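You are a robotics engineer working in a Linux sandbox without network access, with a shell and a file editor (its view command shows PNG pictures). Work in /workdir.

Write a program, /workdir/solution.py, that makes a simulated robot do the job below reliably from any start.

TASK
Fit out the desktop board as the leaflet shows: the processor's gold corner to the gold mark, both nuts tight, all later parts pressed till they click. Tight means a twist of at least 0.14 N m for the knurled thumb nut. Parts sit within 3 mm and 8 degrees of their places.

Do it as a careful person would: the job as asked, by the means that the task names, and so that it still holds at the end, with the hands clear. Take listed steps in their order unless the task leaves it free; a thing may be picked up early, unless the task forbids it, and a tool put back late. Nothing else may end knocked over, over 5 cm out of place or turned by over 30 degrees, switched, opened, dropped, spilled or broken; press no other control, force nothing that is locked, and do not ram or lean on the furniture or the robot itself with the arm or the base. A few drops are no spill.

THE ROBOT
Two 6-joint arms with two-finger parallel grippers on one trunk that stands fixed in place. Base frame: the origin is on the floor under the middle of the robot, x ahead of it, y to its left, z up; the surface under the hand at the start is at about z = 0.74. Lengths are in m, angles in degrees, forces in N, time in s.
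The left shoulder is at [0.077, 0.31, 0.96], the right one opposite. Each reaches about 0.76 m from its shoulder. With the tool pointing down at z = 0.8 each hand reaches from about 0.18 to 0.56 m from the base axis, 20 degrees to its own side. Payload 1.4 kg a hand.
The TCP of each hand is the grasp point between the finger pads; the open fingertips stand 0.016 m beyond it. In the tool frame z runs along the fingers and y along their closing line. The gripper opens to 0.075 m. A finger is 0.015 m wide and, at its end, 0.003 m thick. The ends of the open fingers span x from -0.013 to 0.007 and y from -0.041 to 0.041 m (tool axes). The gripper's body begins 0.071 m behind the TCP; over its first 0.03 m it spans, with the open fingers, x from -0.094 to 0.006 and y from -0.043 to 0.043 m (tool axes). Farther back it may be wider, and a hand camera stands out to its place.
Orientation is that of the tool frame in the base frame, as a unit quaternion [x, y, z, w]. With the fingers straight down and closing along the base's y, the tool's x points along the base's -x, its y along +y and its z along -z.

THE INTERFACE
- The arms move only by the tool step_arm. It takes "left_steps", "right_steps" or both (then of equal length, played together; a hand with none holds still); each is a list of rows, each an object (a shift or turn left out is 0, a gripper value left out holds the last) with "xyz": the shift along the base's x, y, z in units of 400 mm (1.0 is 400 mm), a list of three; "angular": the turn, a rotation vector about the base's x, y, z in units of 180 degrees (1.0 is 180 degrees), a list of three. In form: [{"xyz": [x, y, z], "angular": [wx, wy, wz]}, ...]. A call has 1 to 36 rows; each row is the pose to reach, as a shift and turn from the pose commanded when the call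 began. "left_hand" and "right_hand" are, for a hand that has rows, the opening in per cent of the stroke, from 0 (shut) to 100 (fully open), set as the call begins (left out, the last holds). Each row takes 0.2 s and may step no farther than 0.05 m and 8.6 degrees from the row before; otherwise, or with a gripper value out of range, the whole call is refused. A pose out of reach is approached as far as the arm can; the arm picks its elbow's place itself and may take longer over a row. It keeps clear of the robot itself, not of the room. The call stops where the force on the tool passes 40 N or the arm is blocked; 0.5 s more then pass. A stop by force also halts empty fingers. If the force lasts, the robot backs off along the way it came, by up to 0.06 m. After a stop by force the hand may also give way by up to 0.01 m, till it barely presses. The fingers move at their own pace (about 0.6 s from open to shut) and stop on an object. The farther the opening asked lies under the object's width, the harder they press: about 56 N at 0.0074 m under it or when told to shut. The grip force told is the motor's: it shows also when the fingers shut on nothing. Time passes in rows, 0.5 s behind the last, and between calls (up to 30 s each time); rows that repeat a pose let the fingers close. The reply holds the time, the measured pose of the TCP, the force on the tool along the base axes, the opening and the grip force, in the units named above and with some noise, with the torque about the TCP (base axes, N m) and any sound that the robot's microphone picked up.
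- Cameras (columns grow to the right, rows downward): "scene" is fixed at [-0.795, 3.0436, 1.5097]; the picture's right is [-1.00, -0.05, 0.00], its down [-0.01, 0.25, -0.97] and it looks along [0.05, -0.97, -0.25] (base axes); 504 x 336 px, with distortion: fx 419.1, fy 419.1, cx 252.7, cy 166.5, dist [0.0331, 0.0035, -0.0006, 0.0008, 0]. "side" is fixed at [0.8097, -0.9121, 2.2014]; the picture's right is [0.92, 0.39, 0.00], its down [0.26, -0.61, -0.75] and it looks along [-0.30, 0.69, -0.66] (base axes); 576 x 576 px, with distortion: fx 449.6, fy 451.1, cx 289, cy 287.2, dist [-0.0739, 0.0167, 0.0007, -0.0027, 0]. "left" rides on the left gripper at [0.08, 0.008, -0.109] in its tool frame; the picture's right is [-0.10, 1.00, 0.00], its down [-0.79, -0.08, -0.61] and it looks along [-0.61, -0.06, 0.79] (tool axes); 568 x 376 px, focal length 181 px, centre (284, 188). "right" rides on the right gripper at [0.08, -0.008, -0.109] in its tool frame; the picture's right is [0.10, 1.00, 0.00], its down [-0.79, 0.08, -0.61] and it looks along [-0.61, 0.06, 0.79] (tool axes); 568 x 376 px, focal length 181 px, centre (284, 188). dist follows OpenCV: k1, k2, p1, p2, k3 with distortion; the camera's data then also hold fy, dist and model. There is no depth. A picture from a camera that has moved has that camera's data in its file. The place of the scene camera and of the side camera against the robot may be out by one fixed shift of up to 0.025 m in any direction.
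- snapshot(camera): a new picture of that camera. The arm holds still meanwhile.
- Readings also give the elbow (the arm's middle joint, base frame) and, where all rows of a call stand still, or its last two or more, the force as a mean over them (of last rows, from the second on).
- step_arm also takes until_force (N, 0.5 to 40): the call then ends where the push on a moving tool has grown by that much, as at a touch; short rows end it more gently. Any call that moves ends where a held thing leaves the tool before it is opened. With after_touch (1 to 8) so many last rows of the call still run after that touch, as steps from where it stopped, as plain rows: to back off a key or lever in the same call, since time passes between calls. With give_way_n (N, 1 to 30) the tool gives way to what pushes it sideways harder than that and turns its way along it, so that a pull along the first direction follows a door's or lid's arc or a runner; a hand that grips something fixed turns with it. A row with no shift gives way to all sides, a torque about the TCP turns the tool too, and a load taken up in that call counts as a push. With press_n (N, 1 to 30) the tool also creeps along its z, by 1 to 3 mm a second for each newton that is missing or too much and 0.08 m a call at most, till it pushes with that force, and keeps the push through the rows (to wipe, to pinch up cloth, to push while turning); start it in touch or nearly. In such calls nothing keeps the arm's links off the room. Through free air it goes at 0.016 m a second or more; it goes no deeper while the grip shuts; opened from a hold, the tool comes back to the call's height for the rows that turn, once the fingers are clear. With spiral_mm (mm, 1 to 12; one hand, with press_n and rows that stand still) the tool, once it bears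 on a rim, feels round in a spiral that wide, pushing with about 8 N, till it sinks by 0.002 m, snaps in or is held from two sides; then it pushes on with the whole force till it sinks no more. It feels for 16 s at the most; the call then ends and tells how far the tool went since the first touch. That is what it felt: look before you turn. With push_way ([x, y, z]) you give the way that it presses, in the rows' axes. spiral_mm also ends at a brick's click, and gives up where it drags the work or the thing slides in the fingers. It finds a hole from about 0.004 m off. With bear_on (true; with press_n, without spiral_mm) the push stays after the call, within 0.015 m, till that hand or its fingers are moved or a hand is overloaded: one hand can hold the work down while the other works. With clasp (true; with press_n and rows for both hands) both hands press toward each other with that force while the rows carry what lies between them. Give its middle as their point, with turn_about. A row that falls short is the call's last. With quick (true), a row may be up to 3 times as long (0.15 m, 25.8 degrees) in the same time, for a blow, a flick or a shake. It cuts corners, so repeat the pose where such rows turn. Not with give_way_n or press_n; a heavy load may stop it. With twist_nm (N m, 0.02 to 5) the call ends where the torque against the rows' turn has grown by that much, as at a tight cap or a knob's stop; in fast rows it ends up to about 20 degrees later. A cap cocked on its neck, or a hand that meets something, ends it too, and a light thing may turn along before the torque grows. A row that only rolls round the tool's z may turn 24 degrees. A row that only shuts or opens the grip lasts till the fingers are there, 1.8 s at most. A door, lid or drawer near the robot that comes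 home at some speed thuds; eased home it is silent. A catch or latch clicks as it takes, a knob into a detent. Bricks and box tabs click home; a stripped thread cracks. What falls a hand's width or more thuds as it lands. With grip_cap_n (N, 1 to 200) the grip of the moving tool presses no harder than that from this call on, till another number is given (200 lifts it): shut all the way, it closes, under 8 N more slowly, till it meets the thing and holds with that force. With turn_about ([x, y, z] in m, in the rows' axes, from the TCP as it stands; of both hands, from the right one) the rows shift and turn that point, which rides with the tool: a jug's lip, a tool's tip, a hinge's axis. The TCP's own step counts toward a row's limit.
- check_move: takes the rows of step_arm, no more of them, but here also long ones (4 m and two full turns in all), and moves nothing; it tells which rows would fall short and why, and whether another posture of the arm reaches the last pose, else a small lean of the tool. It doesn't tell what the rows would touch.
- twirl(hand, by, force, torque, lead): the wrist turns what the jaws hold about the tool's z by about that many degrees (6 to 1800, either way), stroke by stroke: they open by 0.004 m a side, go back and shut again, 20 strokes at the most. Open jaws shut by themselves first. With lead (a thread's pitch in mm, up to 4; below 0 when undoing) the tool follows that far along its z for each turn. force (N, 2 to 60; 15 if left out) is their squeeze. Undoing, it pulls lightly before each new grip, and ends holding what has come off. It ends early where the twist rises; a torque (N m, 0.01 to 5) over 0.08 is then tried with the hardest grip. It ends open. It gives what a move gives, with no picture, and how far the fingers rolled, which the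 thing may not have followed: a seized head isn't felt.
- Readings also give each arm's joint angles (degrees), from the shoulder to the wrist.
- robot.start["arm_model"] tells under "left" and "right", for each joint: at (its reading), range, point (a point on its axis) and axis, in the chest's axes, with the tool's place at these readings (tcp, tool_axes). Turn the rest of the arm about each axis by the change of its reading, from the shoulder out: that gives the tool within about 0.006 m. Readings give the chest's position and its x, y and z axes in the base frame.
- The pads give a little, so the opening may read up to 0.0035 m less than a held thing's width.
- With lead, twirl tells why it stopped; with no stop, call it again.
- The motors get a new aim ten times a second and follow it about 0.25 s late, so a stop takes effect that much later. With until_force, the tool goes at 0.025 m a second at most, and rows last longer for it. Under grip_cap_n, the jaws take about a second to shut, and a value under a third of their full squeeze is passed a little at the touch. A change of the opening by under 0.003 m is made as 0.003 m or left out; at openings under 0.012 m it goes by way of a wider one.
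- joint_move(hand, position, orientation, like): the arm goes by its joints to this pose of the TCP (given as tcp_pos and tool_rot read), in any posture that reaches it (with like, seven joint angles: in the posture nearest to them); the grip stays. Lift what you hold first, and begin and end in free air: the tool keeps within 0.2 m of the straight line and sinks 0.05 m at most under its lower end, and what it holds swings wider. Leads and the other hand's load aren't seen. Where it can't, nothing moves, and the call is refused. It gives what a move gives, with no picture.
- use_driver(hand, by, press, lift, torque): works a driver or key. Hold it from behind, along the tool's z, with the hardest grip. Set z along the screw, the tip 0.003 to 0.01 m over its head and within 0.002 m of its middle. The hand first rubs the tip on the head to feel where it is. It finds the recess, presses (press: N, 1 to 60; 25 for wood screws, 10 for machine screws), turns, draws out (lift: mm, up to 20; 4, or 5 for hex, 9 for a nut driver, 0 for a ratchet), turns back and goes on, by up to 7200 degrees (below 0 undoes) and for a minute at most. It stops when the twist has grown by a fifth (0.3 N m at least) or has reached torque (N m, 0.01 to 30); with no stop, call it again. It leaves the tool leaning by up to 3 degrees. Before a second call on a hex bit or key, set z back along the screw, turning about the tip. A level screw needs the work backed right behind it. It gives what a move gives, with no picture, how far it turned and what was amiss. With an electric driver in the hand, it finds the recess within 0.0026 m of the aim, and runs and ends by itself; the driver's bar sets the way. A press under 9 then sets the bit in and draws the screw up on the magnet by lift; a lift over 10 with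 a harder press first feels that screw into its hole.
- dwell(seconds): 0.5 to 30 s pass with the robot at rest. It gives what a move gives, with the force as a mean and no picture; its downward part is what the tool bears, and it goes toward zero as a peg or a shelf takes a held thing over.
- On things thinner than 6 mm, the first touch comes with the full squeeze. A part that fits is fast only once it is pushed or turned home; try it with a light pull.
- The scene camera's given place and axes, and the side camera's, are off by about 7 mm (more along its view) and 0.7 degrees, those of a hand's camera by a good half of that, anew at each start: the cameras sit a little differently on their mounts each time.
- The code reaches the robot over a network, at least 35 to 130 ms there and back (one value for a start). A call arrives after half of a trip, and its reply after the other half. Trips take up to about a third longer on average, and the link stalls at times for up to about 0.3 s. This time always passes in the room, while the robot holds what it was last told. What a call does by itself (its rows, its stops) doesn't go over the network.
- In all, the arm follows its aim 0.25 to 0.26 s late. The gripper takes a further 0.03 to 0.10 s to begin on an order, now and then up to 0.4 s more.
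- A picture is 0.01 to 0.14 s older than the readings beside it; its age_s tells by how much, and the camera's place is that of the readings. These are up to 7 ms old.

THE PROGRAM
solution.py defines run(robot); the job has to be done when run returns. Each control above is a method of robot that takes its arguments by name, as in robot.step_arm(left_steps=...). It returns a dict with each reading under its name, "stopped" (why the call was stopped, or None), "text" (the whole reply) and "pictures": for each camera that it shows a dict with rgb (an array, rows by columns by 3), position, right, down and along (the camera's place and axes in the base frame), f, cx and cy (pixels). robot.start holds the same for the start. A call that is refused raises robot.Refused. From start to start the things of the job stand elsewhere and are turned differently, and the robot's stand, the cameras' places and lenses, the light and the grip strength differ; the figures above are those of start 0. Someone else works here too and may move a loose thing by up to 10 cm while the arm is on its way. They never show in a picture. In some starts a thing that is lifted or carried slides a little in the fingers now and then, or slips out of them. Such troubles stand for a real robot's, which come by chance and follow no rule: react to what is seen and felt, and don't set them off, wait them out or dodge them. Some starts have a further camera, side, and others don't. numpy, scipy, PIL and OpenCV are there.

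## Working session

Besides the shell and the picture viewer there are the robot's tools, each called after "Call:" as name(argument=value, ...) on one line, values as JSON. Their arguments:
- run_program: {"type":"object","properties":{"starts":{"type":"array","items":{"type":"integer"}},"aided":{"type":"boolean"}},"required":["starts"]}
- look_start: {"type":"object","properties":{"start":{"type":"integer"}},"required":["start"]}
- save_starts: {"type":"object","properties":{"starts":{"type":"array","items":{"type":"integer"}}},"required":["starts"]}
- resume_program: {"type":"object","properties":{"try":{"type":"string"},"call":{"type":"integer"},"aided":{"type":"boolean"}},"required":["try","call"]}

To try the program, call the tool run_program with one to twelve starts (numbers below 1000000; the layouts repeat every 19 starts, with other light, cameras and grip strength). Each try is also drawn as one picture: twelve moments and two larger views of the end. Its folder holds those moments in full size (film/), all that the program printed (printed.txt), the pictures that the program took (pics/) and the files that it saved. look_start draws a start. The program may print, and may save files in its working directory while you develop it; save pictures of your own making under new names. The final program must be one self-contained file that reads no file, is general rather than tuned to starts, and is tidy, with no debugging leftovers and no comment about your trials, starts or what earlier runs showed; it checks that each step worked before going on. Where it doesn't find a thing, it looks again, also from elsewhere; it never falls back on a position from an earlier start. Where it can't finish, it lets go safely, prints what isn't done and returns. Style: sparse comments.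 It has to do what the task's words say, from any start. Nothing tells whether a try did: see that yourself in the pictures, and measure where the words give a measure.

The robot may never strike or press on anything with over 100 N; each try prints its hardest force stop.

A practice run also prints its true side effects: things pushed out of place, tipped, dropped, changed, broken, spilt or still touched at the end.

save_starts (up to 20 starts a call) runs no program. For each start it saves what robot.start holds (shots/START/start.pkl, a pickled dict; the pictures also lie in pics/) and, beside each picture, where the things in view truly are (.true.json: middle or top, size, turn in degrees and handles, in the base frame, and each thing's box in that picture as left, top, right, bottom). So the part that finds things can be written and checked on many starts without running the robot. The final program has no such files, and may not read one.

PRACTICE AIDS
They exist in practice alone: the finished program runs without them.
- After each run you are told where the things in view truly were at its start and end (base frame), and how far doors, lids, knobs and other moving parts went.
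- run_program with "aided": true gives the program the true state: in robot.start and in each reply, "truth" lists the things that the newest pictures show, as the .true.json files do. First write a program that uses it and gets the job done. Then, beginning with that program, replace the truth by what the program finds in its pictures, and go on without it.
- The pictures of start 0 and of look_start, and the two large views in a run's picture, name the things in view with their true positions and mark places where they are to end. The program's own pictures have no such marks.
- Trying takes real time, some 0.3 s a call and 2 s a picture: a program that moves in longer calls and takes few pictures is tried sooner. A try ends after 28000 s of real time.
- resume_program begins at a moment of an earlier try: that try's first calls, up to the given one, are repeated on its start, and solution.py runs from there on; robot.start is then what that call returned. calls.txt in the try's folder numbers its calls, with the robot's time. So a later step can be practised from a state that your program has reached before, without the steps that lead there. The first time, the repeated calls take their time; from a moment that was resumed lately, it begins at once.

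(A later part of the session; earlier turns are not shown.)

```bash
cd /workdir; cat src/l_plan.py src/m_hand.py
```

```text
# ---------------------------------------------------------------- planning

PICKING, HANDING, LETTING_GO = 0.008, 0.012, 0.005
STAND_OFF, HAND_OVER = 0.05, 2.5


def meeting_poses(side):
    """Poses of the giving hand in the air between the two arms."""
    draw = np.random.default_rng(0).uniform
    q = draw((-58, 0, -45, -70, -70, -110), (-20, 60, 50, 75, 70, 110), (120000, 6)) * DEG * (SIDE[side], 1, 1, 1, 1, 1)
    T = fk(side, q)
    return T[(abs(T[:, :3, 3] - (0.39, 0, 0.93)) < (0.08, 0.1, 0.08)).all(1) & (T[:, 2, 2] < 0.35)][:5000]


MEETINGS = {side: meeting_poses(side) for side in SIDE}


def in_view(kind, load, eyes, hands, terrain=None):
    """For each camera's place, the share of a part that it sees past some hands, given as pose and opening."""
    marks, normals = apply(load, kind.skin.points[::7]), kind.skin.normals[::7] @ load[:3, :3].T
    back = eyes[:, None] - marks
    ray = marks[:, None] + back[:, :, None] * np.geomspace(0.02, 0.8, 14)[:, None]
    free = np.all([np.minimum(*hand_distance(apply(inv(tool), ray), opening)).min(2) > 0 for tool, opening in hands], 0)
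    if terrain is not None:
        free &= (ray[..., 2] > terrain.height(ray)).all(2)
    facing = np.maximum((back * normals).sum(2) / norm(back) / norm(normals), 0)
    return (facing * free).mean(1) / np.maximum(facing.mean(1), np.sqrt(0.25 * facing.mean(1)))


def rate_stations(cal, side, grasps, poses, terrain, slack, loose=None, slant=0.55, extra=0):
    """For each grasp the cost of holding the part at the best of some poses, and which pose that is.

    In a seat the fingertips need room both ways: opened, and squeezed into the part's outline."""
    cost = np.full((len(poses), len(grasps)), np.inf, np.float32)
    upward = np.float32(poses[:, 2, :3]) @ np.float32(grasps.G[:, 1:3, :3]).transpose(1, 2, 0)
    pairs = np.argwhere((upward[1] < 0.05) & (abs(upward[0]) < slant))
    for at, held in [batch.T for batch in np.array_split(pairs, 1 + len(pairs) // 6000)]:
        tools, width = poses[at] @ inv(grasps.G[held]), grasps.width[held]
        room = cal.reach(side, tools)[1]
        ok = np.flatnonzero(room > 0.5 * DEG)
        gaps = [width[ok] + slack] + [np.maximum(width[ok] - 0.003, 0)] * (slack == LETTING_GO)
        tips = np.min([terrain.clearance(shifted(tools[ok], 0.0012 * Z), opened(FINGER_BALLS[:40], gap)) for gap in gaps], 0)
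        ok, tips = ok[tips >= 0], tips[tips >= 0]
        fingers = opened(FINGER_BALLS, width[ok] + slack)
        near = terrain.clearance(shifted(tools[ok], 0.003 * Z), fingers)
        far = np.minimum(terrain.clearance(tools[ok], BODY_BALLS), terrain.clearance(tools[ok], opened(SLIDER_BALLS, width[ok] + slack)))
        total = 2 * lack(room[ok], 9 * DEG) + 2 * lack(near, 0.006) + 2 * lack(far, 0.016) + 0.6 * (1 + tools[ok, 2, 2])
        total += (3 * lack(tips, 0.0038) + 3 * lack(near, 0.004)) * (slack == LETTING_GO)
        if loose is not None:
            total += 8 * lack(np.minimum(loose.clearance(tools[ok], fingers), loose.clearance(tools[ok], BODY_BALLS) - 0.006), 0.013)
        cost[at[ok], held[ok]] = np.where((near > -0.0007) & (far > 0.003), total, np.inf)
    cost += np.reshape(extra, (-1, 1))
    return cost.min(0), cost.argmin(0)


def rate_seats(cal, side, grasps, seats, terrain):
    lean, short = norm(seats[:, 2, :2] - seats[0, 2, :2]), norm(seats[:, :3, 3] - seats[0, :3, 3]) > 0
    return rate_stations(cal, side, grasps, seats, terrain, LETTING_GO, extra=1.5 * short + 10 * lean)


def hands_apart(first, second):
    """The least distance between two hands that hold one part, with a discount on that of their bodies."""
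    gaps = []
    for one, other in ((first, second), (second, first)):
        M = np.float32(one.G @ inv(other.G))
        balls = [opened(FINGER_BALLS[:12], other.width), opened(FINGER_BALLS[::3], other.width + HANDING),
                 opened(FINGER_BALLS[1::3], other.width + HANDING), opened(SLIDER_BALLS[::3], other.width + HANDING)]
        width = np.float32(one.width)[:, None]
        fingers, body = hand_distance(apply(M, np.float32(np.concatenate(balls, 1)[..., :3])), width, HANDING)
        bodies = np.minimum(*hand_distance(apply(M, np.float32(BODY_BALLS[::2, :3])), width, HANDING)) - BODY_BALLS[::2, 3]
        gaps += [fingers.min(1), body.min(1) / 2.5, bodies.min(1) / 2.5]
    return np.min(gaps, 0)


def rate_pairs(first, second):
    facing = (first.G[:, 2, :3] * second.G[:, 2, :3]).sum(1)
    cost, ok = np.full(len(facing), np.inf), np.flatnonzero(facing < 0.55)
    if len(ok):
        gap = hands_apart(first[ok], second[ok])
        cost[ok] = np.where(gap > 0.0022, HAND_OVER + 6 * lack(gap, 0.007) + 2 * np.maximum(facing[ok], 0), np.inf)
    return cost


def varied(cost, most):
    """Some of the cheaper choices, not all alike."""
    noisy = cost - 0.7 * np.random.default_rng(0).gumbel(size=len(cost))
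    chosen = np.union1d(np.argsort(noisy)[:most], np.argsort(cost)[:most // 10])
    return chosen[np.isfinite(cost[chosen])]


class Step:
    """A grasp of one arm and what comes next: the seat, or the meeting at which the other arm takes over."""

    def __init__(self, side, grasp, cost, meeting=None, taker=None):
        self.side, self.grasp, self.cost, self.meeting, self.taker = side, grasp, cost, meeting, taker


class Planner:
    """Finds the grasps by which a part gets to its seat: one, or two or three with hand-overs in the air."""

    def __init__(self, cal, kind, grasps, seats, terrain):
        self.cal, self.kind, self.grasps, self.seats, self.terrain = cal, kind, grasps, seats, terrain
        self.ends = {side: rate_seats(cal, side, grasps, seats, terrain)[0] + grasps.cost for side in SIDE}
        self.relays = {}

    def takers(self, side, relayed):
        """Grasps with the cost of all that follows them: the seating, or else one more hand-over."""
        if not relayed:
            chosen = varied(self.ends[side], 250)
            return self.grasps[chosen], self.ends[side][chosen]
        if side not in self.relays:
            middle, last = varied(self.grasps.cost, 300), varied(self.ends[OTHER[side]], 70)
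            i, j = np.indices((len(middle), len(last))).reshape(2, -1)
            cost = rate_pairs(self.grasps[middle[i]], self.grasps[last[j]]) + self.ends[OTHER[side]][last[j]]
            cost = cost.reshape(len(middle), -1).min(1, initial=np.inf) + self.grasps.cost[middle] + 1
            self.relays[side] = self.grasps[middle], cost
        return self.relays[side]

    def meeting(self, side, given, taken):
        """The cost of the best pose in the air for a hand-over, and the giver's pose there."""
        givers, across = MEETINGS[side], given.G[0] @ inv(taken.G[0])
        ready = across @ pose(p=-STAND_OFF * Z)
        eye = (ready @ self.cal.mount(OTHER[side]))[None, :3, 3]
        seen = in_view(self.kind, given.G[0], eye, [(np.eye(4), given.width[0]), (ready, taken.width[0] + HANDING)])[0]
        if seen < 0.25:
            return np.inf, None
        takers = givers @ across
        qa, qb = self.cal.reach(side, givers), self.cal.reach(OTHER[side], takers)
        backed = self.cal.reach(OTHER[side], takers @ pose(p=-STAND_OFF * Z))[1]
        room = np.min([qa[1], qb[1], backed, 72 * DEG - abs(qb[0][:, 0])], 0)
        cost = 2 * lack(room, 35 * DEG) + 0.3 * (2 + givers[:, 2, 2] + takers[:, 2, 2]) + abs(givers[:, 2, 3] - 0.87) * 4
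        cost += 5 * lack(seen, 0.8) + 3 * lack(np.minimum(givers[:, 0, 3], takers[:, 0, 3]) - 0.28, 0.1)
        ok = np.argsort(np.where(room > 7 * DEG, cost, np.inf))[:min(120, (room > 7 * DEG).sum())]
        links = link_balls(side, qa[0][ok]), link_balls(OTHER[side], qb[0][ok])
        gaps = [norm(links[0][:, :, None] - links[1][:, None]).min((1, 2)) - 2 * LINK_RADIUS]
        for tools, balls in ((givers[ok], links[1]), (takers[ok], links[0])):
            gaps += [np.minimum(*hand_distance(apply(inv(tools), balls), 0.075)).min(1) - LINK_RADIUS,
                     self.terrain.clearance(shifted(tools, -0.01 * Z), hand_balls(0.075))]
        ok = ok[np.min(gaps, 0) > 0.02]
        return (cost[ok[0]], givers[ok[0]]) if len(ok) else (np.inf, None)

    def best(self, starts):
        """The best first step. starts: for each arm the grasps it can begin with, their costs, and those of seating."""
        best = Step(None, None, np.inf)
        for side, (grasps, cost, seating) in starts.items():
            k = np.argmin(cost + seating)
            if cost[k] + seating[k] < best.cost:
                best = Step(side, grasps[[k]], cost[k] + seating[k])
        for relayed in (False, True):
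            for side, (grasps, cost, _) in starts.items():
                if cost.min() + (HAND_OVER + 1.5) * (1 + relayed) < best.cost:
                    chosen = varied(cost, 250)
                    best = self.handing(side, grasps[chosen], cost[chosen], *self.takers(OTHER[side], relayed), best)
        return best

    def handing(self, side, givers, before, takers, after, best):
        total = (before[:, None] + after).ravel()
        order = np.argsort(total)[:np.isfinite(total).sum()]
        for first in range(0, len(order), 2500):
            batch = order[first:first + 2500]
            if total[batch[0]] + HAND_OVER + 1 > best.cost:
                break
            i, j = np.divmod(batch, len(after))
            cost = total[batch] + rate_pairs(givers[i], takers[j])
            for k in varied(cost, 10):
                if cost[k] + 0.6 < best.cost:
                    extra, meeting = self.meeting(side, givers[i[[k]]], takers[j[[k]]])
                    if cost[k] + extra < best.cost:
                        best = Step(side, givers[i[[k]]], cost[k] + extra, meeting, takers[j[[k]]])
        return best


# ---------------------------------------------------------------- moving a hand

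SHUT = 0.00005


class Stuck(Exception):
    """A step can't be finished."""


class Slipped(Exception):
    """A part has left the fingers."""

    def __init__(self, hand):
        super().__init__()
        self.hand = hand


class Hand(Arm):
    """An arm with its gripper, camera and load, in true terms."""

    RUN = DEG * np.array([1.2, 2.5, 2.2, 2.2, 2, 2])
    SIGNS = np.array(list(itertools.product((1, -1), repeat=6)))
    ROOM = 0.018

    def __init__(self, robot, side, cal):
        super().__init__(robot, side)
        self.cal, self.part, self.grasp = cal, None, None
        self.droop, self.runs, self.cast = np.zeros(6), 0, np.ones(3)
        self.parking = ik(side, pose(pointing(35 * SIDE[side] * DEG), (0.27, 0.45 * SIDE[side], 0.98)))[0]

    @property
    def tool(self):
        return self.cal.tool(self.side, self.q, self.lag)

    def tools(self, path):
        """Roughly the tool's poses along a path of readings."""
        error = self.cal.error(self.side, path[len(path) // 2])
        return shifted(fk(self.side, path + error), self.cal.base(self.side))

    @property
    def load(self):
        """The pose of the held part."""
        return self.tool @ self.grasp.G[0]

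    def balls(self, opening=None):
        balls = hand_balls(self.opening if opening is None else opening)
        if self.part is None:
            return balls
        return np.vstack([balls, np.pad(apply(self.grasp.G[0], self.part.kind.hull), ((0, 0), (0, 1)))])

    def room(self, path, terrain, opening=None, berth=0.015):
        """The distance from things and, less a berth, from the other arm, along a path of readings."""
        if len(path) > 500:
            return np.concatenate([self.room(half, terrain, opening, berth) for half in np.array_split(path, 2)])
        tools, balls, other = self.tools(path), self.balls(opening), self.other
        links = np.pad(link_balls(self.side, path), ((0, 0), (0, 0), (0, 1)), constant_values=LINK_RADIUS)
        own = np.concatenate([np.dstack([apply(tools, balls[::3, :3]), np.tile(balls[::3, 3], (len(path), 1))]), links], 1)
        gaps = np.minimum(np.minimum(*hand_distance(apply(inv(other.tool), own[..., :3]), other.opening)),
                          norm(own[..., None, :3] - link_balls(other.side, other.q)).min(-1) - LINK_RADIUS)
        if other.part is not None:
            gaps = np.minimum(gaps, norm(own[..., None, :3] - apply(other.tool, other.balls()[-60::3, :3])).min(-1))
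        mast = norm(own[..., :2]) - own[..., 3] - 0.09
        return np.min([terrain.headroom(tools, balls), (gaps - own[..., 3]).min(1) - berth, mast.min(1)], 0)

    def play(self, path, opening=None, **options):
        reply = super().play(path, opening, **options)
        if self.part is not None and opening is None and (self.opening < SHUT or 'left the' in (reply['stopped'] or '')):
            raise Slipped(self)
        return reply

    def follow(self, aims, **options):
        path = [self.aim]
        for aim in np.clip(aims, LOW - 1.5 * DEG, HIGH + 1.5 * DEG):
            path += self.ramp(path[-1], aim)
        return self.play(path[1:], **options)

    def drive(self, aims, **options):
        """Goes through some aims. The other hand makes way if it is idle and the robot finds it too near."""
        reply, other = self.follow(aims, **options), self.other
        if 'other arm' in reply['text'] and self.part is not None and other.part is None:
            away = (shoulder(other.side) - other.tool[:3, 3]) * (1, 1, 0)
            other.follow(other.ahead(other.line(other.tool, shifted(other.tool, 0.03 * away / norm(away) + 0.02 * Z), 0.012)))
            reply = self.follow(aims[-1:], **options)
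        return reply

    def ahead(self, path):
        """The aims that lead the joints along a path against their friction."""
        sag, band = friction(self.side, path[0])
        pull, aims = np.clip((self.aim - self.q - self.droop - sag) / band, -1, 1), []
        for before, q in zip(path, path[1:]):
            pull = np.where(abs(q - before) < 0.02 * DEG, pull, np.sign(q - before))
            aims.append(self.aim_for(q, pull))
        return aims

    def aim_for(self, q, pull=0):
        sag, band = friction(self.side, q)
        return q + self.droop + sag + pull * band

    def line(self, start, end, step):
        """Readings along the straight way between two poses."""
        change = difference(end, start)
        shares = np.linspace(0, 1, 2 + int(max(norm(change[:3]) / step, norm(change[3:]) / (5 * DEG))))
        poses = np.array([moved(start, change * share) for share in shares])
        path = self.cal.reach(self.side, poses)[0]
        fixes = [self.cal.readings(self.side, poses[k]) - path[k] for k in (0, -1)]
        return path + fixes[0] + np.outer(shares, fixes[1] - fixes[0])

    def glide(self, T, step=0.008, **options):
        path = self.line(self.tool, T, step)
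        path[0] = self.q
        return self.drive(self.ahead(path), **options)

    def way_up(self, q, terrain, opening):
        """Readings from q upward to where the hand is well clear of everything."""
        start = self.tools(q[None])[0]
        for lean in (0, 0.5, 1.5):
            inward = (shoulder(self.side) - start[:3, 3]) * (1, 1, 0)
            path, reach = self.cal.reach(self.side, shifted(start, np.outer(np.arange(12) * 0.015, Z + lean * inward)))
            path += q - path[0]
            clear = terrain.headroom(self.tools(path), self.balls(opening)) > self.ROOM + 0.002
            if clear.any() and (reach[1:clear.argmax() + 1] > 0).all():
                return path[:clear.argmax() + 1]
        return path[:3]

    def route(self, start, goal, terrain, opening, detour):
        """Readings from start to goal that keep clear, by way of others if need be."""
        def free(a, b):
            path = np.linspace(a, b, 3 + int(abs(b - a) @ (0.55, 0.55, 0.4, 0.25, 0.25, 0.15) / 0.02))
            return self.room(path, terrain, opening).min() > needed

        needed = min(self.ROOM, self.room(np.array([start, goal]), terrain, opening).min() - 0.002)
        if not detour and free(start, goal):
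            return [start, goal]
        chance = np.random.default_rng(detour)
        rise = DEG * np.array([0, -22, 8, 0, 0, 0])
        for size in np.linspace(0.2, 3, 70):
            shake = chance.normal(size=(2, 6)) * DEG * (8, 5, 8, 10, 10, 15) * size
            ends = [start + (goal - start) * share for share in np.sort(chance.uniform(-0.1, 1.1, 2))]
            vias = np.clip(ends + rise * min(size, 1.3) + shake, np.maximum(LOW, -115 * DEG) + 8 * DEG, HIGH - 8 * DEG)
            if self.room(vias, terrain, opening).min() > needed and free(start, vias[0]) and free(vias[1], goal) and free(*vias):
                return [start, *vias, goal]
        raise Stuck('the %s arm finds no free way' % self.side)

    def travel(self, goal, terrain, opening=None):
        """Goes to a pose, or to joint readings, over everything on the way. Where the robot balks, it tries a detour."""
        goal = goal if goal.ndim == 1 else self.cal.readings(self.side, goal)
        for detour in range(3):
            widest, self.droop, self.runs = max(self.opening, opening or 0), np.zeros(6), 0
            up, down = self.way_up(self.q, terrain, self.opening), self.way_up(goal, terrain, widest)[::-1]
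            across = self.route(up[-1], down[0], terrain, widest, detour)
            aims = self.ahead([*up, *across[1:], *down[1:]])
            if opening is not None and len(up) > 1:
                self.drive(aims[:len(up) - 1], rest=0)
                aims = aims[len(up) - 1:]
            reply = self.drive(aims, opening=opening, rest=5)
            if self.adrift:
                self.stay()
            if not reply['stopped'] or 'out of reach' in reply['text'] and abs(self.q - goal).max() < 7 * DEG:
                return
            if 'out of reach' not in reply['text']:
                break
        raise Stuck('the %s arm met something on its way' % self.side)

    def park(self, terrain):
        if abs(self.q - self.parking).max() > 8 * DEG:
            self.travel(self.parking, terrain)

    def run_in(self, T, terrain, way=-Z, length=0.0):
        """Comes to a pose along a way. Each joint takes a run at it, since short moves stick."""
        if self.adrift:
            self.stay()
            self.droop, self.runs = np.zeros(6), 0
        path = self.line(shifted(T, -way * length), T, 0.004)
        moving = abs(path[-1] - path[0]) > 1 * DEG
        path[:, ~moving] = path[-1, ~moving]
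        trend = self.cal.readings(self.side, T) - self.cal.readings(self.side, shifted(T, -way * max(length, 0.01)))
        signs = self.SIGNS[((self.SIGNS * trend > 0) | ~(moving | (np.arange(6) == 1) & (way[2] < -0.9))).all(1)]
        runs = signs * np.maximum(self.RUN - abs(path[-1] - path[0]), 0.3 * self.RUN)
        tools = self.tools((path[0] - runs[:, None] * np.array([0.3, 0.6, 1])[:, None]).reshape(-1, 6))
        room = terrain.clearance(tools, self.balls()).reshape(len(runs), 3)
        back = tools[2::3, :3, 3] - T[:3, 3]
        cost = norm(np.cross(back, way)) + 0.5 * back @ way - 4 * np.minimum(room - (0.002, 0.004, 0.006), 0).sum(1)
        best = np.argmin(cost + (path[0, 2] - runs[:, 2] < LOW[2]))
        path += self.cal.readings(self.side, T, signs[best]) - path[-1]
        start = path[0] - runs[best]
        path = [*np.linspace(start, path[0], 5)[1:], *path[1:][:100 * bool(length)]]
        self.drive(self.ahead([self.q, start - runs[best] * 0.2]) * 2 + [self.aim_for(q, signs[best]) for q in path], rest=3)
        note('run', self.side, path[-1], self.q, signs[best], self.aim, self.part and self.part.kind.name)
        self.runs, self.adrift = self.runs + 1, self.adrift or abs(self.droop).max() > 1.9 * DEG
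        self.droop = np.clip(self.droop + np.clip(path[-1] - self.q, -1.5 * DEG, 1.5 * DEG) / min(self.runs + 1, 4), -2 * DEG, 2 * DEG)

    def bearing(self, force, point, q):
        """The aim with which the arm, at the readings q, bears on a point with a force."""
        return self.aim_for(q) + jacobian(self.side, q, point)[:3].T @ force / STIFFNESS

    def push(self, force, point, q):
        """Presses down. What goes beyond the joints' lawful lag is left to the robot's own pressing."""
        lag = abs(self.bearing(-Z, point, q) - self.aim_for(q)).max()
        own = min(force, 10 * DEG / lag)
        self.drive(np.linspace(self.aim, self.bearing(-own * Z, point, q), 4)[1:])
        if own < force:
            self.play([self.aim] * 6, press_n=min(force + 3, 30), push_way=[0, 0, -1])

    def press(self, point, q, clicks):
        """Presses harder and harder till there has been a click."""
        for force in (16, 22, 28):
            if self.clicks == clicks:
                self.push(force, point, q)
                note('push', force, self.peak, self.clicks - clicks)

    def shove(self, force, point, q):
        """A short push, for a force that the joints aren't allowed to keep up."""
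        self.push(20, point, q)
        self.drive([self.bearing(-force * Z, point, q)], rest=0)
        note('shove', force, self.peak)

    def relax(self, point):
        """Takes the force off but for a light touch."""
        self.drive(np.linspace(self.aim, self.bearing(-3 * Z, point, self.q), 4)[1:])

    def sink(self, height, point):
        """Lowers a point with the shoulder alone, which leaves the other joints as they are."""
        shoulder_only = np.eye(6)[1]
        goal = self.q - shoulder_only * height / jacobian(self.side, self.q, point)[2, 1]
        self.drive([self.aim_for(q, shoulder_only) for q in np.linspace(self.q, goal, 4)[1:]])
        return goal

    def grip(self, opening, **options):
        self.play([self.aim], opening=opening, **options)

    def shut(self):
        """Closes the fingers. Tells whether they press on something."""
        for _ in range(3):
            self.grip(0)
            if self.reply[self.side + '_finger_force'] > 15:
                return self.opening > SHUT
        return False

    def look(self):
        view, other = self.picture(), self.other
        view.other = other.tool, other.opening, link_balls(other.side, other.q)
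        self.frame(view)
        return view

    def frame(self, view):
        """Places a picture's camera by the present calibration, and masks what it shows of the arms."""
        view.doubt = self.cal.predict(view)
        if view.board is not None:
            view.camera = self.cal.board @ inv(view.board)
            view.tool = view.camera @ inv(self.cal.mount(self.side))
        tool, opening, links = view.other
        view.hand = [(fingers(view.opening), view.tool), (fingers(opening), tool)]
        corners = 0.04 * np.array(list(itertools.product((-1, 1), repeat=3)))
        bodies = bodies_of([(palm(opening), tool), (CAMERA_CASE, tool)]) + [centre + corners for centre in links]
        bodies = [body for body in bodies if apply(inv(view.camera), body)[:, 2].min() > 0]
        view.blocked = outline_mask(view.camera, bodies + bodies_of([(palm(view.opening), view.tool)]), 3)
        balance(view, self.cast, self.cal.board)
        self.cast = view.gain
```

```bash
cd /workdir; cat src/n_look.py
```

```text
# ---------------------------------------------------------------- looking

def about(T, point, covariance):
    """The covariance of a pose from one about a point, both in the outer axes."""
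    A = carry(T[:3, 3] - point)
    return A @ covariance @ A.T


def lying_doubt(part, T, across, up, tilt, yaw):
    return about(T, apply(T, part.model.middle), spread(np.array([across, across, up]), np.array([tilt, tilt, yaw])))


class Lookout:
    """Both hands as carriers of cameras."""

    def __init__(self, robot):
        self.cal = Calibration({side: nominal_mount(side) for side in SIDE})
        self.hands = {side: Hand(robot, side, self.cal) for side in SIDE}
        for side, hand in self.hands.items():
            hand.other = self.hands[OTHER[side]]
        self.steps, self.scene, self.watching = leaflet(), None, False
        self.kinds = [kind for step in self.steps for kind in step]

    def go(self, hand, T, terrain, opening=None):
        self.watching = False
        hand.other.park(terrain)
        hand.travel(T, terrain, opening)

    def sight_fingers(self, view):
        """Tells the calibration where the camera sits, from the fingers in its picture."""
        camera, blocked = view.camera, view.blocked
        view.camera, view.blocked = self.cal.mount(view.side), blocked | (np.arange(HEIGHT) >= 232)[:, None]
        fit = Fit(fingers(view.opening), np.eye(4), spread(8, 0.8), [view],
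                  rounds=(1, 1) if self.cal.fingers[view.side] else (3, 2, 1, 1))
        if fit.share > 0.6:
            noise = np.linalg.inv(fit.information + np.linalg.inv(spread(30, 5))) + spread(0.2, 0.2)
            self.cal.add_fingers(view.side, inv(view.camera) @ fit.T, np.linalg.inv(noise))
            self.cal.solve()
        view.camera, view.blocked = camera, blocked

    def sight_board(self, hand):
        """Takes a picture for the calibration and for finding things."""
        view, cal = hand.look(), self.cal
        self.sight_fingers(view)
        hand.frame(view)
        if cal.sightings[hand.side]:
            fit = Fit(BOARD, cal.board, 4 * view.doubt, [view], view.hand, (2, 1, 1))
        else:
            fit = max((Fit(BOARD, cal.board, view.doubt, [view], view.hand, (3, 2, 2, 1, 1), T)
                       for T in search_board(view)[:2] + [cal.board]), key=lambda f: f.share)
        note('sight', hand.side, fit.share, fit.count)
        if fit.share > 0.55 and fit.count > 60:
            cal.add_board(view, fit)
            view.board = inv(view.camera) @ fit.T
            cal.solve(3)
        return view

    def board_in(self, hand, view):
        """The board's pose as this picture shows it."""
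        scene = self.scene
        held = [(h.part.model, h.load) for h in self.hands.values() if h.part is not None]
        fit = Fit(BOARD, scene.board, 4 * view.doubt + spread(0.5, 0.1), [view], view.hand + held + scene.things(), (2, 1, 1))
        note('board', fit.share, fit.count, difference(fit.T, scene.board))
        return fit

    def look(self, hand):
        """A picture taken in free air, which also serves the calibration."""
        view = hand.look()
        fit = self.board_in(hand, view)
        if fit.share > 0.6 and fit.count > 150:
            self.cal.add_board(view, fit)
            self.cal.solve(1)
            hand.frame(view)
        return view

    def unsteadiness(self, view, T):
        """The covariance of a pose, as a picture shows it, that comes from the doubt about the camera's place."""
        return about(T, self.cal.board[:3, 3], view.doubt)

    def viewpoints(self, hand, terrain, target, distance):
        """Free poses of the tool that show a place, each with its readings and the cost of its distance and posture."""
        radial, mount = np.arctan2(*(target - shoulder(hand.side))[1::-1]), self.cal.mount(hand.side)
        yaw, tilt, roll, right, down, far = np.random.default_rng(0).uniform(
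            (-50 * DEG, -20 * DEG, -108 * DEG, -0.8, -0.75, 0), (50 * DEG, 70 * DEG, 108 * DEG, 0.8, -0.2, 1), (12000, 6)).T
        R, far = pointing(radial + yaw, tilt, roll), 1 + 1.3 * far ** 2
        sight = (R @ mount[:3, :3] @ np.c_[right, down, 1 + 0 * far][..., None])[..., 0]
        sight /= norm(sight)[:, None]
        T = pose(R, target - sight * (distance * far)[:, None] - R @ mount[:3, 3])
        q, room = self.cal.reach(hand.side, T)
        cost = 2 * (far - 1) + 0.6 * right ** 2 + 2 * (down + 0.3) ** 2 + 0.1 * norm(q - hand.q) + 0.1 * abs(roll)
        ok = np.flatnonzero(room > 6 * DEG)
        ok = ok[terrain.headroom(T[ok], hand.balls(0.075)[::2]) > hand.ROOM + 0.001]
        return T[ok], q[ok], cost[ok], sight[ok]

    def viewpoint(self, hand, terrain, target, distance, unlike=(), along=Z):
        """The cost and the tool's pose for a steep, free view of a place, unlike some others and fairly along an axis."""
        T, _, cost, sight = self.viewpoints(hand, terrain, target, distance)
        ray = target - sight[:, None] * np.linspace(0.03, distance, 25)[:, None]
        cost = cost + 4 * (1 + sight[:, 2]) + 3 * (terrain.distance(ray).min(1) < 0.003) + 6 * lack(abs(sight @ along), 0.75)
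        for view in unlike:
            cost += 3 * lack(norm(target - sight * distance - view.camera[:3, 3]), distance)
        return (cost.min(), T[cost.argmin()]) if len(cost) else (np.inf, None)

    def crossing_view(self, holder, tool, terrain, unlike=()):
        """The other tool's pose for a view of the held part that adds the most to the holder's own, if there is one."""
        hand, kind, load = holder.other, holder.part.kind, tool @ holder.grasp.G[0]
        target, mount = apply(load, kind.model.middle * (1, 1, 0.7)), self.cal.mount(holder.other.side)
        T, q, cost, sight = self.viewpoints(hand, terrain, target, 0.13 + 0.5 * kind.radius)
        own = target - (tool @ self.cal.mount(holder.side))[:3, 3]
        cost = cost / 2 - np.log(1.01 - (sight @ own / norm(own)) ** 2) + 2 * lack(-sight[:, 2], 0.5)
        for other in unlike:
            cost += 4 * lack(norm((T @ mount)[:, :3, 3] - (other @ mount)[:3, 3]), 0.12)
        ok = np.argsort(cost)
        ok = ok[hand.room(q[ok], terrain, 0.075, 0.035) > hand.ROOM][:600] if len(ok) else ok
        seen = in_view(kind, load, (T[ok] @ mount)[:, :3, 3], [(tool, holder.opening)], terrain)
        return T[ok[np.argmin(cost[ok] - 2 * np.log(seen + 0.01))]] if len(ok) else None

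    def table_places(self, side):
        return apply(self.cal.board, np.array([(0.12, 0.2, 0), (0.2, 0.3, 0), (0.08, 0.37, 0), (-0.16, 0.33, 0), (-0.17, 0.1, 0)]) * (1, SIDE[side], 1))

    def survey(self):
        cal, views = self.cal, []
        overhead = Terrain([], 0.83)
        self.hands['left'].drive([self.hands['left'].parking])
        for side in ('right', 'left'):
            hand, s = self.hands[side], SIDE[side]
            hand.travel(pose(pointing(-15 * s * DEG, 25 * DEG), (0.44, 0.09 * s - 0.05, 0.95)), overhead)
            views.append(self.sight_board(hand))
            for yaw, tilt, roll, (x, y, z) in ((45, 10, -50, (-0.07, 0.07, 0.9)), (10, 45, 20, (0.05, 0.09, 0.9)),
                                               (30, 15, 80, (-0.08, 0.1, 0.91))):
                T = pose(pointing(-s * yaw * DEG, tilt * DEG, -s * roll * DEG), cal.board[:3, 3] * (1, 1, 0) + (x, s * y, z))
                while cal.reach(side, T)[1] < 6 * DEG:
                    T = shifted(T, 0.03 * (shoulder(side) - T[:3, 3]) * (1, 1, 0))
                hand.travel(T, overhead)
                views.append(self.sight_board(hand))
            if len(cal.sightings[side]) < 2:
                raise Stuck('the board was not found')
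            terrain = Terrain([(Model([box((160, 400), 640, (0, 300), WHITE)]), cal.board)], 0.825)
            for place in self.table_places(side):
                hand.travel(self.viewpoint(hand, terrain, place, 0.22)[1], terrain)
                views.append(self.sight_board(hand))
            hand.park(terrain)
        for view in views:
            self.hands[view.side].frame(view)
        self.scene = Scene(cal.board, self.kinds, views)
        self.take_stock(views)

    def take_stock(self, views):
        """Finds all loose parts anew, with closer looks at what is in doubt or was out of sight."""
        scene, visited = self.scene, [np.zeros(3)]
        loose = [part for part in scene.parts if part.state == 'loose']
        for rounds in range(3):
            scene.find(loose, views)
            places = [part.middle for part in loose if part.T is not None and part.trust < 0.45]
            if any(part.trust < 0.3 for part in loose):
                places += scene.unexplained(views)
            before = len(views)
            note('stock', ' '.join('%s(%d,%d)%.2f' % (p.kind.name[:6], *p.middle[:2] * 1e3, p.trust) if p.T is not None else p.kind.name + '?' for p in loose))
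            for place in sorted(places, key=lambda p: p[1])[:10 * (rounds < 2)]:
                if norm(np.array(visited) - place).min() > 0.045:
                    visited.append(place)
                    views = views + self.glance(place, 0.16)
            if len(views) == before:
                break

    def glance(self, place, distance, *wishes):
        """A picture of a place from close by, with the free hand that sees it best, as a list of one or none."""
        terrain = self.scene.terrain()
        (_, T), hand = min(((self.viewpoint(hand, terrain, place, distance, *wishes), hand) for hand in self.hands.values()
                            if hand.part is None), key=lambda o: o[0][0] + norm(place - shoulder(o[1].side)))
        if T is None:
            return []
        self.go(hand, T, terrain, 0.075)
        return [self.look(hand)]

    def close_up(self, part, unlike):
        along = part.T[:3, 2] if part.kind.name == 'buzzer' else Z
        return self.glance(part.middle, 0.125 + 0.7 * part.kind.radius, unlike, along)

    def examine(self, part, views):
        """Sets the part's pose from close pictures. Tells whether it is there."""
        scene, kind, around = self.scene, part.kind, self.scene.around([part])
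        others, guesses = lambda view: view.hand + around, [(part.T, 1)]
        doubts = {'home': ((3, 0.7, 0.5, 1.5), (7, 1, 2, 3)), 'astray': ((2, 2, 3, 3), (6, 4, 12, 12)),
                  'loose': ((3, 0.7, 1.5, 6), (5, 1, 4, 12))}[part.state]
        if part.state == 'loose':
            found = scene.search(kind, views, part.middle, 0.006 + 0.15 * kind.radius, scene.hider([part]), 4)
            guesses = [(scene.settle(kind, T), share) for T, _, share in found if share > max(0.12, found[0][2] - 0.25)]
        fits = [(seek(part.sight, T, *[lying_doubt(part, T, *doubt) + self.unsteadiness(views[0], T) for doubt in doubts], views, others), share) for T, share in guesses]
        fits.sort(key=lambda f: -f[0].worth - 0.5 * f[1])
        note('examine', kind.name, [(f.look, f.share, share) for f, share in fits], fits and fits[0][0].T, fits and err(part, fits[0][0].T), view=views[-1], show=[(part.model, f.T) for f, _ in fits])
        if not fits or not fits[0][0].sure or fits[0][0].look + fits[0][1] / 2 < 0.65:
            return False
        part.T = dot_up(kind, fits[0][0].T, views, others)
        return True

    def locate(self, part):
        """Sets the part's pose from close by. Where it isn't found, the search goes wider and wider."""
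        scene, views, wider = self.scene, [], 0
        for tries in range(12):
            if part.T is not None:
                close = self.close_up(part, ())
                scene.review(close, part)
                if close and self.examine(part, close):
                    return
                again = self.close_up(part, close)
                if again and self.examine(part, again):
                    return
                views += close + again
                if part.state == 'home' and tries == 0:
                    pad = scene.pads[part.home[0]][1]
                    views += [view for x in (-0.08, 0.08) for view in self.glance(apply(pad, x * X), 0.24)]
                    scene.find_pad(part.home[0], views, scene.grounds(views))
                    note('pad', difference(scene.pads[part.home[0]][1], pad))
                else:
                    part.decoys += [part.middle] * (part.state == 'loose')
                    part.lose(part.middle if wider == 0 else part.last)
            elif wider == 0 and part.last is not None:
                wider, views = 1, views + self.glance(part.last, 0.26)
            elif wider == 1:
                wider = 2
                for shift in 0.08 * np.array([X, Y, -X, -Y]):
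                    views += self.glance(part.last + shift, 0.2)
            else:
                if wider > 3:
                    part.decoys = []
                if wider > 5:
                    break
                self.take_stock([view for side in SIDE for place in self.table_places(side) for view in self.glance(place, 0.22)])
                views, wider = [], wider + 2
            if part.T is None and views:
                scene.find([p for p in scene.parts if p.T is None], views)
                note('refind', part.T)
        raise Stuck('the %s was not found' % part.kind.name)

    def in_hand(self, hand, views, around):
        """Measures how the hand holds its part. The first view is its own."""
        kind, tool, n = hand.part.kind, views[0].tool, len(views)
        axes, T, others = np.kron(np.eye(2), tool[:3, :3]), tool @ hand.prior, lambda view: view.hand + around
        doubts = [about(T, apply(tool, ANCHOR), axes @ spread(np.array(shift), np.array(angle)) @ axes.T) for shift, angle in (
            ((1.2 * n, 0.4, n), (0.5 * n, 1.5, 0.5 * n)), ((4, 0.6, 4), (3, 7, 3)))]
        fit = seek(kind, T, *doubts, views, others)
        for view in views: note('in hand', '%.2f/%.2f/%.1f' % (fit.look, fit.share, fit.seen) + '!' * fit.surprise, difference(inv(tool) @ fit.T, hand.prior), view=view, show=[(hand.part.model, fit.T)])
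        if fit.surprise and not fit.sure:
            hand.grasp.G[0] = hand.prior
            return fit
        righted = dot_up(kind, fit.T, views, others)
        hand.grasp.G[0] = inv(tool) @ righted
        if fit.surprise or righted is not fit.T:
            hand.prior = hand.grasp.G[0].copy()
        return fit

    def watch(self, holder, tool, terrain, unlike=()):
        """Sets the free hand where its camera shows the held part from another side."""
        hand, T = holder.other, self.crossing_view(holder, tool, terrain, unlike)
        note('watch', T)
        self.watching = T is not None
        if self.watching:
            hand.travel(T, terrain, 0.075)

    def side_views(self, hand, board):
        """The watching hand's picture, if there is one, placed to agree with this pose of the board."""
        if not self.watching:
            return []
        view = hand.other.look()
        fit = self.board_in(hand.other, view)
        shift = board @ inv(fit.T)
        view.camera, view.hand[0] = shift @ view.camera, (view.hand[0][0], shift @ view.tool)
        return [view] * bool(fit.share > 0.5 and fit.count > 80)

    def sight_seat(self, hand, free=False):
        """Measures the held part and the board together. Tells the board's pose and the part's fit."""
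        view, scene = self.look(hand) if free else hand.look(), self.scene
        fit = self.board_in(hand, view)
        board = fit.T if fit.share > 0.5 else scene.board
        seated = [(p.model, board @ inv(scene.board) @ p.T) for p in scene.parts if p.state == 'seated']
        return board, self.in_hand(hand, [view] + self.side_views(hand, board), [(BOARD, board)] + seated)
```

```bash
cd /workdir; cat src/o_pick.py
```

```text
# ---------------------------------------------------------------- taking hold

EASY_REACH, DRAG_FORCE, HIDDEN = 0.63, 4, 0.15


def squared(G, planned):
    """A measured grasp as the closing fingers leave it: centred between them and square to them."""
    miss = planned @ inv(G)
    slip, turned = ANCHOR - apply(miss, ANCHOR), -rotvec(miss[:3, :3])[1]
    return pose(ry(turned), ANCHOR + slip * (1, 0, 1)) @ shifted(planned, -ANCHOR)


class Beside:
    """The room beside a hand that holds a part in the air."""

    def __init__(self, terrain, hand):
        self.terrain, self.hand, self.from_tool, self.from_part = terrain, hand, inv(hand.tool), inv(hand.load)

    def clearance(self, poses, balls):
        points, model = apply(poses, balls[:, :3]), self.hand.part.model
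        beyond = abs(apply(self.from_part, points) - model.middle) - (model.high - model.low) / 2
        gaps = np.min([*hand_distance(apply(self.from_tool, points), self.hand.opening), norm(np.maximum(beyond, 0))], 0)
        return np.minimum((gaps - balls[:, 3]).min(1), self.terrain.clearance(poses, balls))

    def way_out(self, T, opening):
        """How far open fingers have to draw back to be clear."""
        depths = np.arange(0.008, 0.06, 0.002)
        swept = np.vstack([opened(FINGER_BALLS, opening * share) for share in (0, 0.5, 1)])
        clear = self.clearance(T @ pose(p=-np.outer(depths, Z)), swept) > 0.005
        return depths[clear.argmax() if clear.any() else -1]


class Handler(Lookout):
    """Picks parts up, passes them from hand to hand and lays them down."""

    library = {}

    def grasps(self, kind):
        if kind not in self.library:
            self.library = {kind: grasps_of(kind)}
        return self.library[kind]

    def planner(self, part):
        kind, scene = part.kind, self.scene
        return Planner(self.cal, kind, self.grasps(kind), scene.board @ part.seat @ kind.seatings, scene.terrain([part]))

    def widest(self, T, grasp, terrain, least):
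        """The widest opening for a grasp that leaves the fingers room."""
        slacks = np.linspace(min(least, grasp.play[0]), grasp.play[0], 6)
        room = terrain.clearance(shifted(T, 0.004 * Z), opened(FINGER_BALLS, grasp.width[0] + slacks))
        return min(grasp.width[0] + slacks[np.argmax(np.minimum(np.minimum(room, 0.006), slacks / 2) + 0.01 * slacks)], 0.075)

    def approach(self, hand, part, grasp, room, way, depth, doubts, around, safe):
        """Brings the open fingers round a part from depth away. Tells whether they got there."""
        prior, short = part.T, 0
        weights = np.array([1, min(0.005 / max(hand.opening - grasp.width[0], 0.001), 1), 1])
        for tries in range(6):
            view = self.look(hand)
            fit = seek(part.sight, prior, *[doubt + 2 * self.unsteadiness(view, prior) for doubt in doubts], [view], lambda v: v.hand + around)
            note('again', '%.2f/%.2f/%.1f' % (fit.look, fit.share, fit.seen) + '!' * fit.surprise, difference(fit.T, prior), err(part, fit.T), 1e3 * np.sqrt(np.diag(self.unsteadiness(view, prior))[:3]), view=view, show=[(part.model, fit.T)])
            part.T = fit.T if fit.sure or not fit.surprise else part.T
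            if part.kind.apart(part.T, prior)[0] > 0.012 or not safe(fit):
                return False
            T = part.T @ inv(grasp.G[0])
            hand.run_in(T, room, way, depth)
            miss = apply(inv(T) @ hand.tool, ANCHOR) - ANCHOR
            note('arrive', miss)
            if norm(miss * weights) < 0.0015 + 0.0003 * tries:
                return True
            short += (T[:3, :3] @ miss) @ way < -0.003
            hand.glide(shifted(T, -way * (depth + 0.008)), 0.012)
            if short > 2:
                break
        return False

    def close(self, hand, part, grasp, T, over=0.0008):
        """Shuts the fingers on the part at the pose T. Tells whether they hold it at its width."""
        held = hand.shut()
        note('shut', hand.opening, grasp.width, hand.reply[hand.side + '_finger_force'])
        if not held or not -0.0048 - over < hand.opening - grasp.width[0] < over:
            return False
        hand.part, part.state = part, 'held'
        hand.prior = squared(inv(hand.tool) @ T, grasp.G[0])
        hand.grasp = Grasps(hand.prior[None].copy(), grasp.width, grasp.cost, grasp.play)
        return True

    def descend(self, hand, part, grasp, opening, depth):
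        """Comes down on a lying part from depth above. Tells whether the fingers got there."""
        terrain = self.scene.terrain()
        self.go(hand, shifted(part.T @ inv(grasp.G[0]), (depth + 0.012) * Z), terrain, opening)
        home = part.state == 'home'
        doubts = [lying_doubt(part, part.T, *doubt) for doubt in ((2, 0.8, 0.7, 1.5), (6, 1, 2, 2 if home else 8))]
        return self.approach(hand, part, grasp, terrain, -Z, depth, doubts, self.scene.around([part]),
                             lambda fit: fit.sure or fit.seen < HIDDEN or home and fit.look > 0.35 and not fit.surprise)

    def lift(self, hand, part, entry, grasp, around, over=0.0008):
        """Comes down on a part as entry says, and lifts it in a grasp. Tells the hand if it then holds the part."""
        kind, terrain, T = part.kind, self.scene.terrain(), part.T @ inv(entry.G[0])
        opening, depth = self.widest(T, entry, around, PICKING), np.arange(0.008, 0.07, 0.004)
        depth = depth[np.argmax(terrain.clearance(shifted(T, np.outer(depth, Z)), hand_balls(opening + 0.004)) - 0.007 > -depth / 15)]
        depth = max(depth, apply(part.T, kind.hull)[:, 2].max() - apply(T, FINGER_BALLS[:, :3])[:, 2].min() + 0.003)
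        note('pick', kind.name, hand.side, T, entry.width[0], opening, depth)
        if not self.descend(hand, part, entry, opening, depth):
            return None
        held = self.close(hand, part, grasp, part.T @ inv(entry.G[0]) @ grasp.G[0], over)
        if not held:
            hand.grip(opening)
        hand.glide(shifted(hand.tool, (depth + 0.012) * Z))
        return hand if held else None

    def pick(self, part, planner):
        """Takes the part from where it lies. Tells the hand that holds it, if one does."""
        grasps, kind, loose = planner.grasps, part.kind, self.scene.loose(part)
        poses = part.T @ kind.twins[:1 if kind.turns else None]
        standing = kind.name == 'video card' and part.state == 'home'
        ways = [grasps] + [grasps.leaning(angle * DEG) for angle in (12, 20, 28) if standing]
        rate = lambda side, choice: rate_stations(self.cal, side, choice, poses, planner.terrain, PICKING, loose)
        pinches = np.where((grasps.width < 0.0015) & (part.T[2, 2] < 0.9), np.inf, 0)
        rated = {side: np.array([rate(side, way)[0] + way.cost + pinches for way in ways]) for side in SIDE}
        step = planner.best({side: (grasps, rated[side].min(0), planner.ends[side] - grasps.cost) for side in SIDE})
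        note('plan', step.cost, step.taker is not None)
        far = min(norm((part.middle - shoulder(side))[:2]) for side in SIDE) - EASY_REACH
        if far > 0.02 and step.cost > min(ends.min() for ends in planner.ends.values()) + 11 and self.drag(part, planner.terrain):
            return None
        if step.side is None:
            return self.move_aside(part, planner.terrain)
        k = np.argmin(abs(grasps.G - step.grasp.G).sum((1, 2)))
        way = ways[rated[step.side][:, k].argmin()]
        part.T = poses[rate(step.side, way[[k]])[1][0]]
        hand = self.lift(self.hands[step.side], part, way[[k]], step.grasp, planner.terrain, 0.0008 if way is grasps else 0.006)
        if hand is None:
            grasps.shun(step.grasp.G[0])
        return hand

    def draggings(self, hand, part, terrain):
        """The ways to draw a part toward a shoulder, each as its cost, the hand, the touch on the part, and the shift."""
        middle, outline, loose = part.middle, apply(part.T, part.kind.hull), self.scene.loose(part)
        own, floor, home = Terrain([(Model(part.kind.body), part.T)]), outline[:, 2].min(), shoulder(hand.side)
        radial = np.arctan2(*(middle - home)[1::-1])
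        R = pointing(*[g.ravel() for g in np.meshgrid(radial + np.arange(-30, 31, 10) * DEG, np.arange(20, 67, 3) * DEG,
                                                      np.arange(-105, 106, 15) * DEG)])
        tips = FINGER_BALLS[(R[:, 2] @ FINGER_BALLS[:, :3].T).argmin(1), :3]
        R, tips = R[tips[:, 2] > 0.014], tips[tips[:, 2] > 0.014]
        for way in rz(radial + np.arange(105, 256, 15) * DEG) @ X:
            shifts = np.outer(np.arange(0.005, 0.111, 0.005), way)
            free = terrain.height(outline + shifts[:, None], 3).max(1) < floor + 0.002
            aside = abs(apply(inv(self.scene.board), outline + shifts[:, None])[..., 1] - self.scene.mat[:, 1].mean()).max(1)
            shifts = shifts[np.cumprod(free & (aside <= max(aside[0], np.ptp(self.scene.mat[:, 1]) / 2 - 0.005))) > 0]
            spots = middle - np.outer(np.arange(-0.02, 0.021, 0.003), way)
            spots[:, 2] = own.height(spots)
            spots = spots[own.height(spots[:, None] + 0.004 * np.array([X, Y, -X, -Y])).min(1) > outline[:, 2].max() - 0.005]
            left = np.maximum(norm((middle + shifts - home)[:, :2]), EASY_REACH - 0.02)
            if not len(spots) or not len(left) or left.min() > norm((middle - home)[:2]) - 0.012:
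                continue
            G = inv(pose(R, spots[:, None] + 0.002 * Z - (R @ tips[..., None])[..., 0])).reshape(-1, 4, 4) @ part.T
            foot = (outline[outline[:, 2] < floor + 0.0015] @ way).max() - spots @ way
            tipping = 5 * lack(foot, 0.008 + 0.7 * (spots[:, 2] - floor)) + 30 * norm((spots - middle)[:, :2])
            touches = Grasps(G, np.zeros(len(G)), np.repeat(tipping, len(R)) + 40 * left.min(), np.zeros(len(G)))
            for share in (0, 1, 0.5):
                T = shifted(part.T, share * shifts[left.argmin()])[None]
                touches.cost = touches.cost + rate_stations(self.cal, hand.side, touches, T, terrain, 0, loose, 1)[0]
                touches = touches[np.argsort(touches.cost)[:np.isfinite(touches.cost).sum()][:300]]
                if not len(touches):
                    break
            else:
                yield touches.cost[0], hand, touches[[0]], shifts[left.argmin()]

    def drag(self, part, terrain):
        """Draws a far part nearer with the shut fingertips on its top. Tells whether there was a way to try it."""
        found = [way for hand in self.hands.values() for way in self.draggings(hand, part, terrain)]
        if not found:
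            return False
        _, hand, touch, shift = min(found, key=lambda f: f[0])
        note('drag', hand.side, _, part.T @ inv(touch.G[0]), shift)
        if self.descend(hand, part, touch, 0, 0.008):
            point = apply(hand.tool, ANCHOR)
            hand.push(DRAG_FORCE, point, hand.sink(0.003, point))
            path = hand.line(hand.tool, shifted(hand.tool, shift), 0.005)
            hand.drive(hand.ahead(path) + np.array([hand.bearing(-DRAG_FORCE * Z, point, q) - hand.aim_for(q) for q in path[1:]]))
            note('dragged', apply(hand.tool, ANCHOR) - point, hand.force)
            part.T = shifted(part.T, (apply(hand.tool, ANCHOR) - point) * (1, 1, 0))
            hand.relax(apply(hand.tool, ANCHOR))
        hand.glide(shifted(hand.tool, 0.025 * Z))
        return True

    def move_aside(self, part, terrain):
        """Takes a part that lies awkwardly in whatever way it can be had, and lays it down within easy reach."""
        found, middle, corners = [], part.middle, np.vstack([apply(part.T, solid.corners) for solid in part.kind.body])
        yaw, tilt, roll, rise = [g.ravel() for g in np.meshgrid(
            np.arange(-30, 31, 5) * DEG, np.arange(0, 59, 2) * DEG, np.arange(-90, 91, 15) * DEG, np.arange(0, 9, 1.5) * MM)]
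        for hand in self.hands.values():
            R = pointing(np.arctan2(*(middle - shoulder(hand.side))[1::-1]) + yaw, tilt, roll)
            width = np.ptp(R[:, :, 1] @ corners.T, axis=1)
            G = inv(pose(R, middle + np.outer(rise - 0.001, Z) - R @ ANCHOR)) @ part.T
            holds = Grasps(G, width, 300 * rise + 60 * width + 6 * abs(R[:, 2, 1]), np.minimum(0.075 - width, 0.016))[width < WIDEST]
            cost = rate_stations(self.cal, hand.side, holds, part.T[None], terrain, PICKING)[0] + holds.cost if len(holds) else []
            found += [(cost[k], hand, holds[[k]]) for k in varied(np.array(cost), 10)[:1]]
        if not found:
            raise Stuck('the %s lies out of reach' % part.kind.name)
        _, hand, hold = min(found, key=lambda f: f[0])
        if self.lift(hand, part, hold, hold, terrain, 0.012):
            self.lay_down(hand)

    def hand_over(self, giver, step, terrain):
        """Passes the part to the other hand. Tells whether that has taken it."""
        taker, part, scene = giver.other, giver.part, self.scene
        self.go(giver, step.meeting, terrain)
        own = self.in_hand(giver, [giver.look()], scene.around())
        part.T, width, unknown = giver.load, step.taker.width[0], own.covariance * 2
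        T, expected = part.T @ inv(step.taker.G[0]), part.T
        opening, room = width + min(HANDING, step.taker.play[0]), Beside(terrain, giver)
        depth = room.way_out(T, opening)
        note('hand over', giver.side, giver.tool, T, width, depth, hands_apart(giver.grasp, step.taker))
        doubt = unknown + about(part.T, part.middle, spread(1.8, 1.2))

        def safe(fit):
            slip = unknown @ np.linalg.solve(doubt, difference(part.T, expected))
            giver.grasp.G[0] = giver.prior = inv(giver.tool) @ moved(expected, slip)
            return (fit.sure or own.sure) and hands_apart(giver.grasp, step.taker)[0] > 0.0008

        if hands_apart(giver.grasp, step.taker)[0] < 0.0008:
            return False
        taker.travel(T @ pose(p=-max(STAND_OFF, depth + 0.015) * Z), terrain, opening)
        taken = (self.approach(taker, part, step.taker, room, T[:3, 2], depth, (doubt, 6 * doubt), scene.around(), safe)
                 and self.close(taker, part, step.taker, part.T, 0.0015))
        keeper, leaver = (taker, giver) if taken else (giver, taker)
        leaver.part = None
        leaver.grip(giver.grasp.width[0] + min(HANDING, giver.grasp.play[0]) if taken else opening)
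        depth = Beside(terrain, keeper).way_out(leaver.tool, leaver.opening)
        leaver.glide(leaver.tool @ pose(p=-max(STAND_OFF, depth + 0.015) * Z))
        leaver.park(terrain)
        return taken

    def release(self, hand, T, terrain, state):
        part, hand.part, hand.droop = hand.part, None, np.zeros(6)
        hand.grip(self.widest(hand.tool, hand.grasp, terrain, LETTING_GO))
        part.T, part.state = T, state
        depth = apply(T, part.kind.hull)[:, 2].max() - apply(hand.tool, FINGER_BALLS[:, :3])[:, 2].min()
        hand.glide(shifted(hand.tool, (depth + 0.02) * Z))

    def lay_down(self, hand):
        """Puts the held part on a free place of the mat or the rack: on a rest if it can, else as low as the fingers allow."""
        scene, kind, terrain, loose = self.scene, hand.part.kind, self.scene.terrain(), self.scene.loose(hand.part)
        spots = apply(scene.board, np.array(list(itertools.product(*[np.arange(*b, 0.025) for b in scene.mat.T], [0]))))
        spots[:, 2] = terrain.height(spots)
        spots = spots[(terrain.height(spots, -3) < np.minimum(spots[:, 2], TABLE_Z + 0.006) + 0.001) & (spots[:, 0] > 0.33)]
        spots = spots[np.argsort(norm(spots - shoulder(hand.side) * (1, 0.7, 1) - 0.38 * X))[:60]]
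        yaws = np.arange(12)[:, None] * 30 * DEG
        usual, others = [np.vstack([kind.lying(rest, yaws, spots).reshape(-1, 4, 4) for rest in rests]) for rests in (kind.rests, RESTS)]
        upright = np.vstack([pose(pointing(yaw, 15 * DEG), spots) for yaw in yaws[:, 0]]) @ hand.grasp.G[0]
        outline = np.vstack([kind.hull, apply(inv(hand.grasp.G[0]), opened(FINGER_BALLS, hand.opening)[:, :3])])
        upright[:, 2, 3] = np.tile(spots[:, 2], 12) - (outline @ upright[0, 2, :3]).min()
        for poses in (usual, others, upright):
            outline = apply(poses, kind.hull[::3])
            poses = poses[(terrain.height(outline, 4).max(1) < outline[..., 2].min(1) + 0.002) & (loose.height(outline, 7).max(1) == 0)]
            if len(poses):
                cost, at = rate_stations(self.cal, hand.side, hand.grasp, shifted(poses, 0.002 * Z), terrain, LETTING_GO, loose)
                if np.isfinite(cost[0]):
                    T = poses[at[0]]
                    self.go(hand, shifted(T, 0.006 * Z) @ inv(hand.grasp.G[0]), terrain)
                    hand.sink(hand.load[2, 3] - T[2, 3], T[:3, 3])
                    note('lay down', T, hand.load)
                    return self.release(hand, T, terrain, 'loose')
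        raise Stuck('there is no place to lay the %s down' % kind.name)
```

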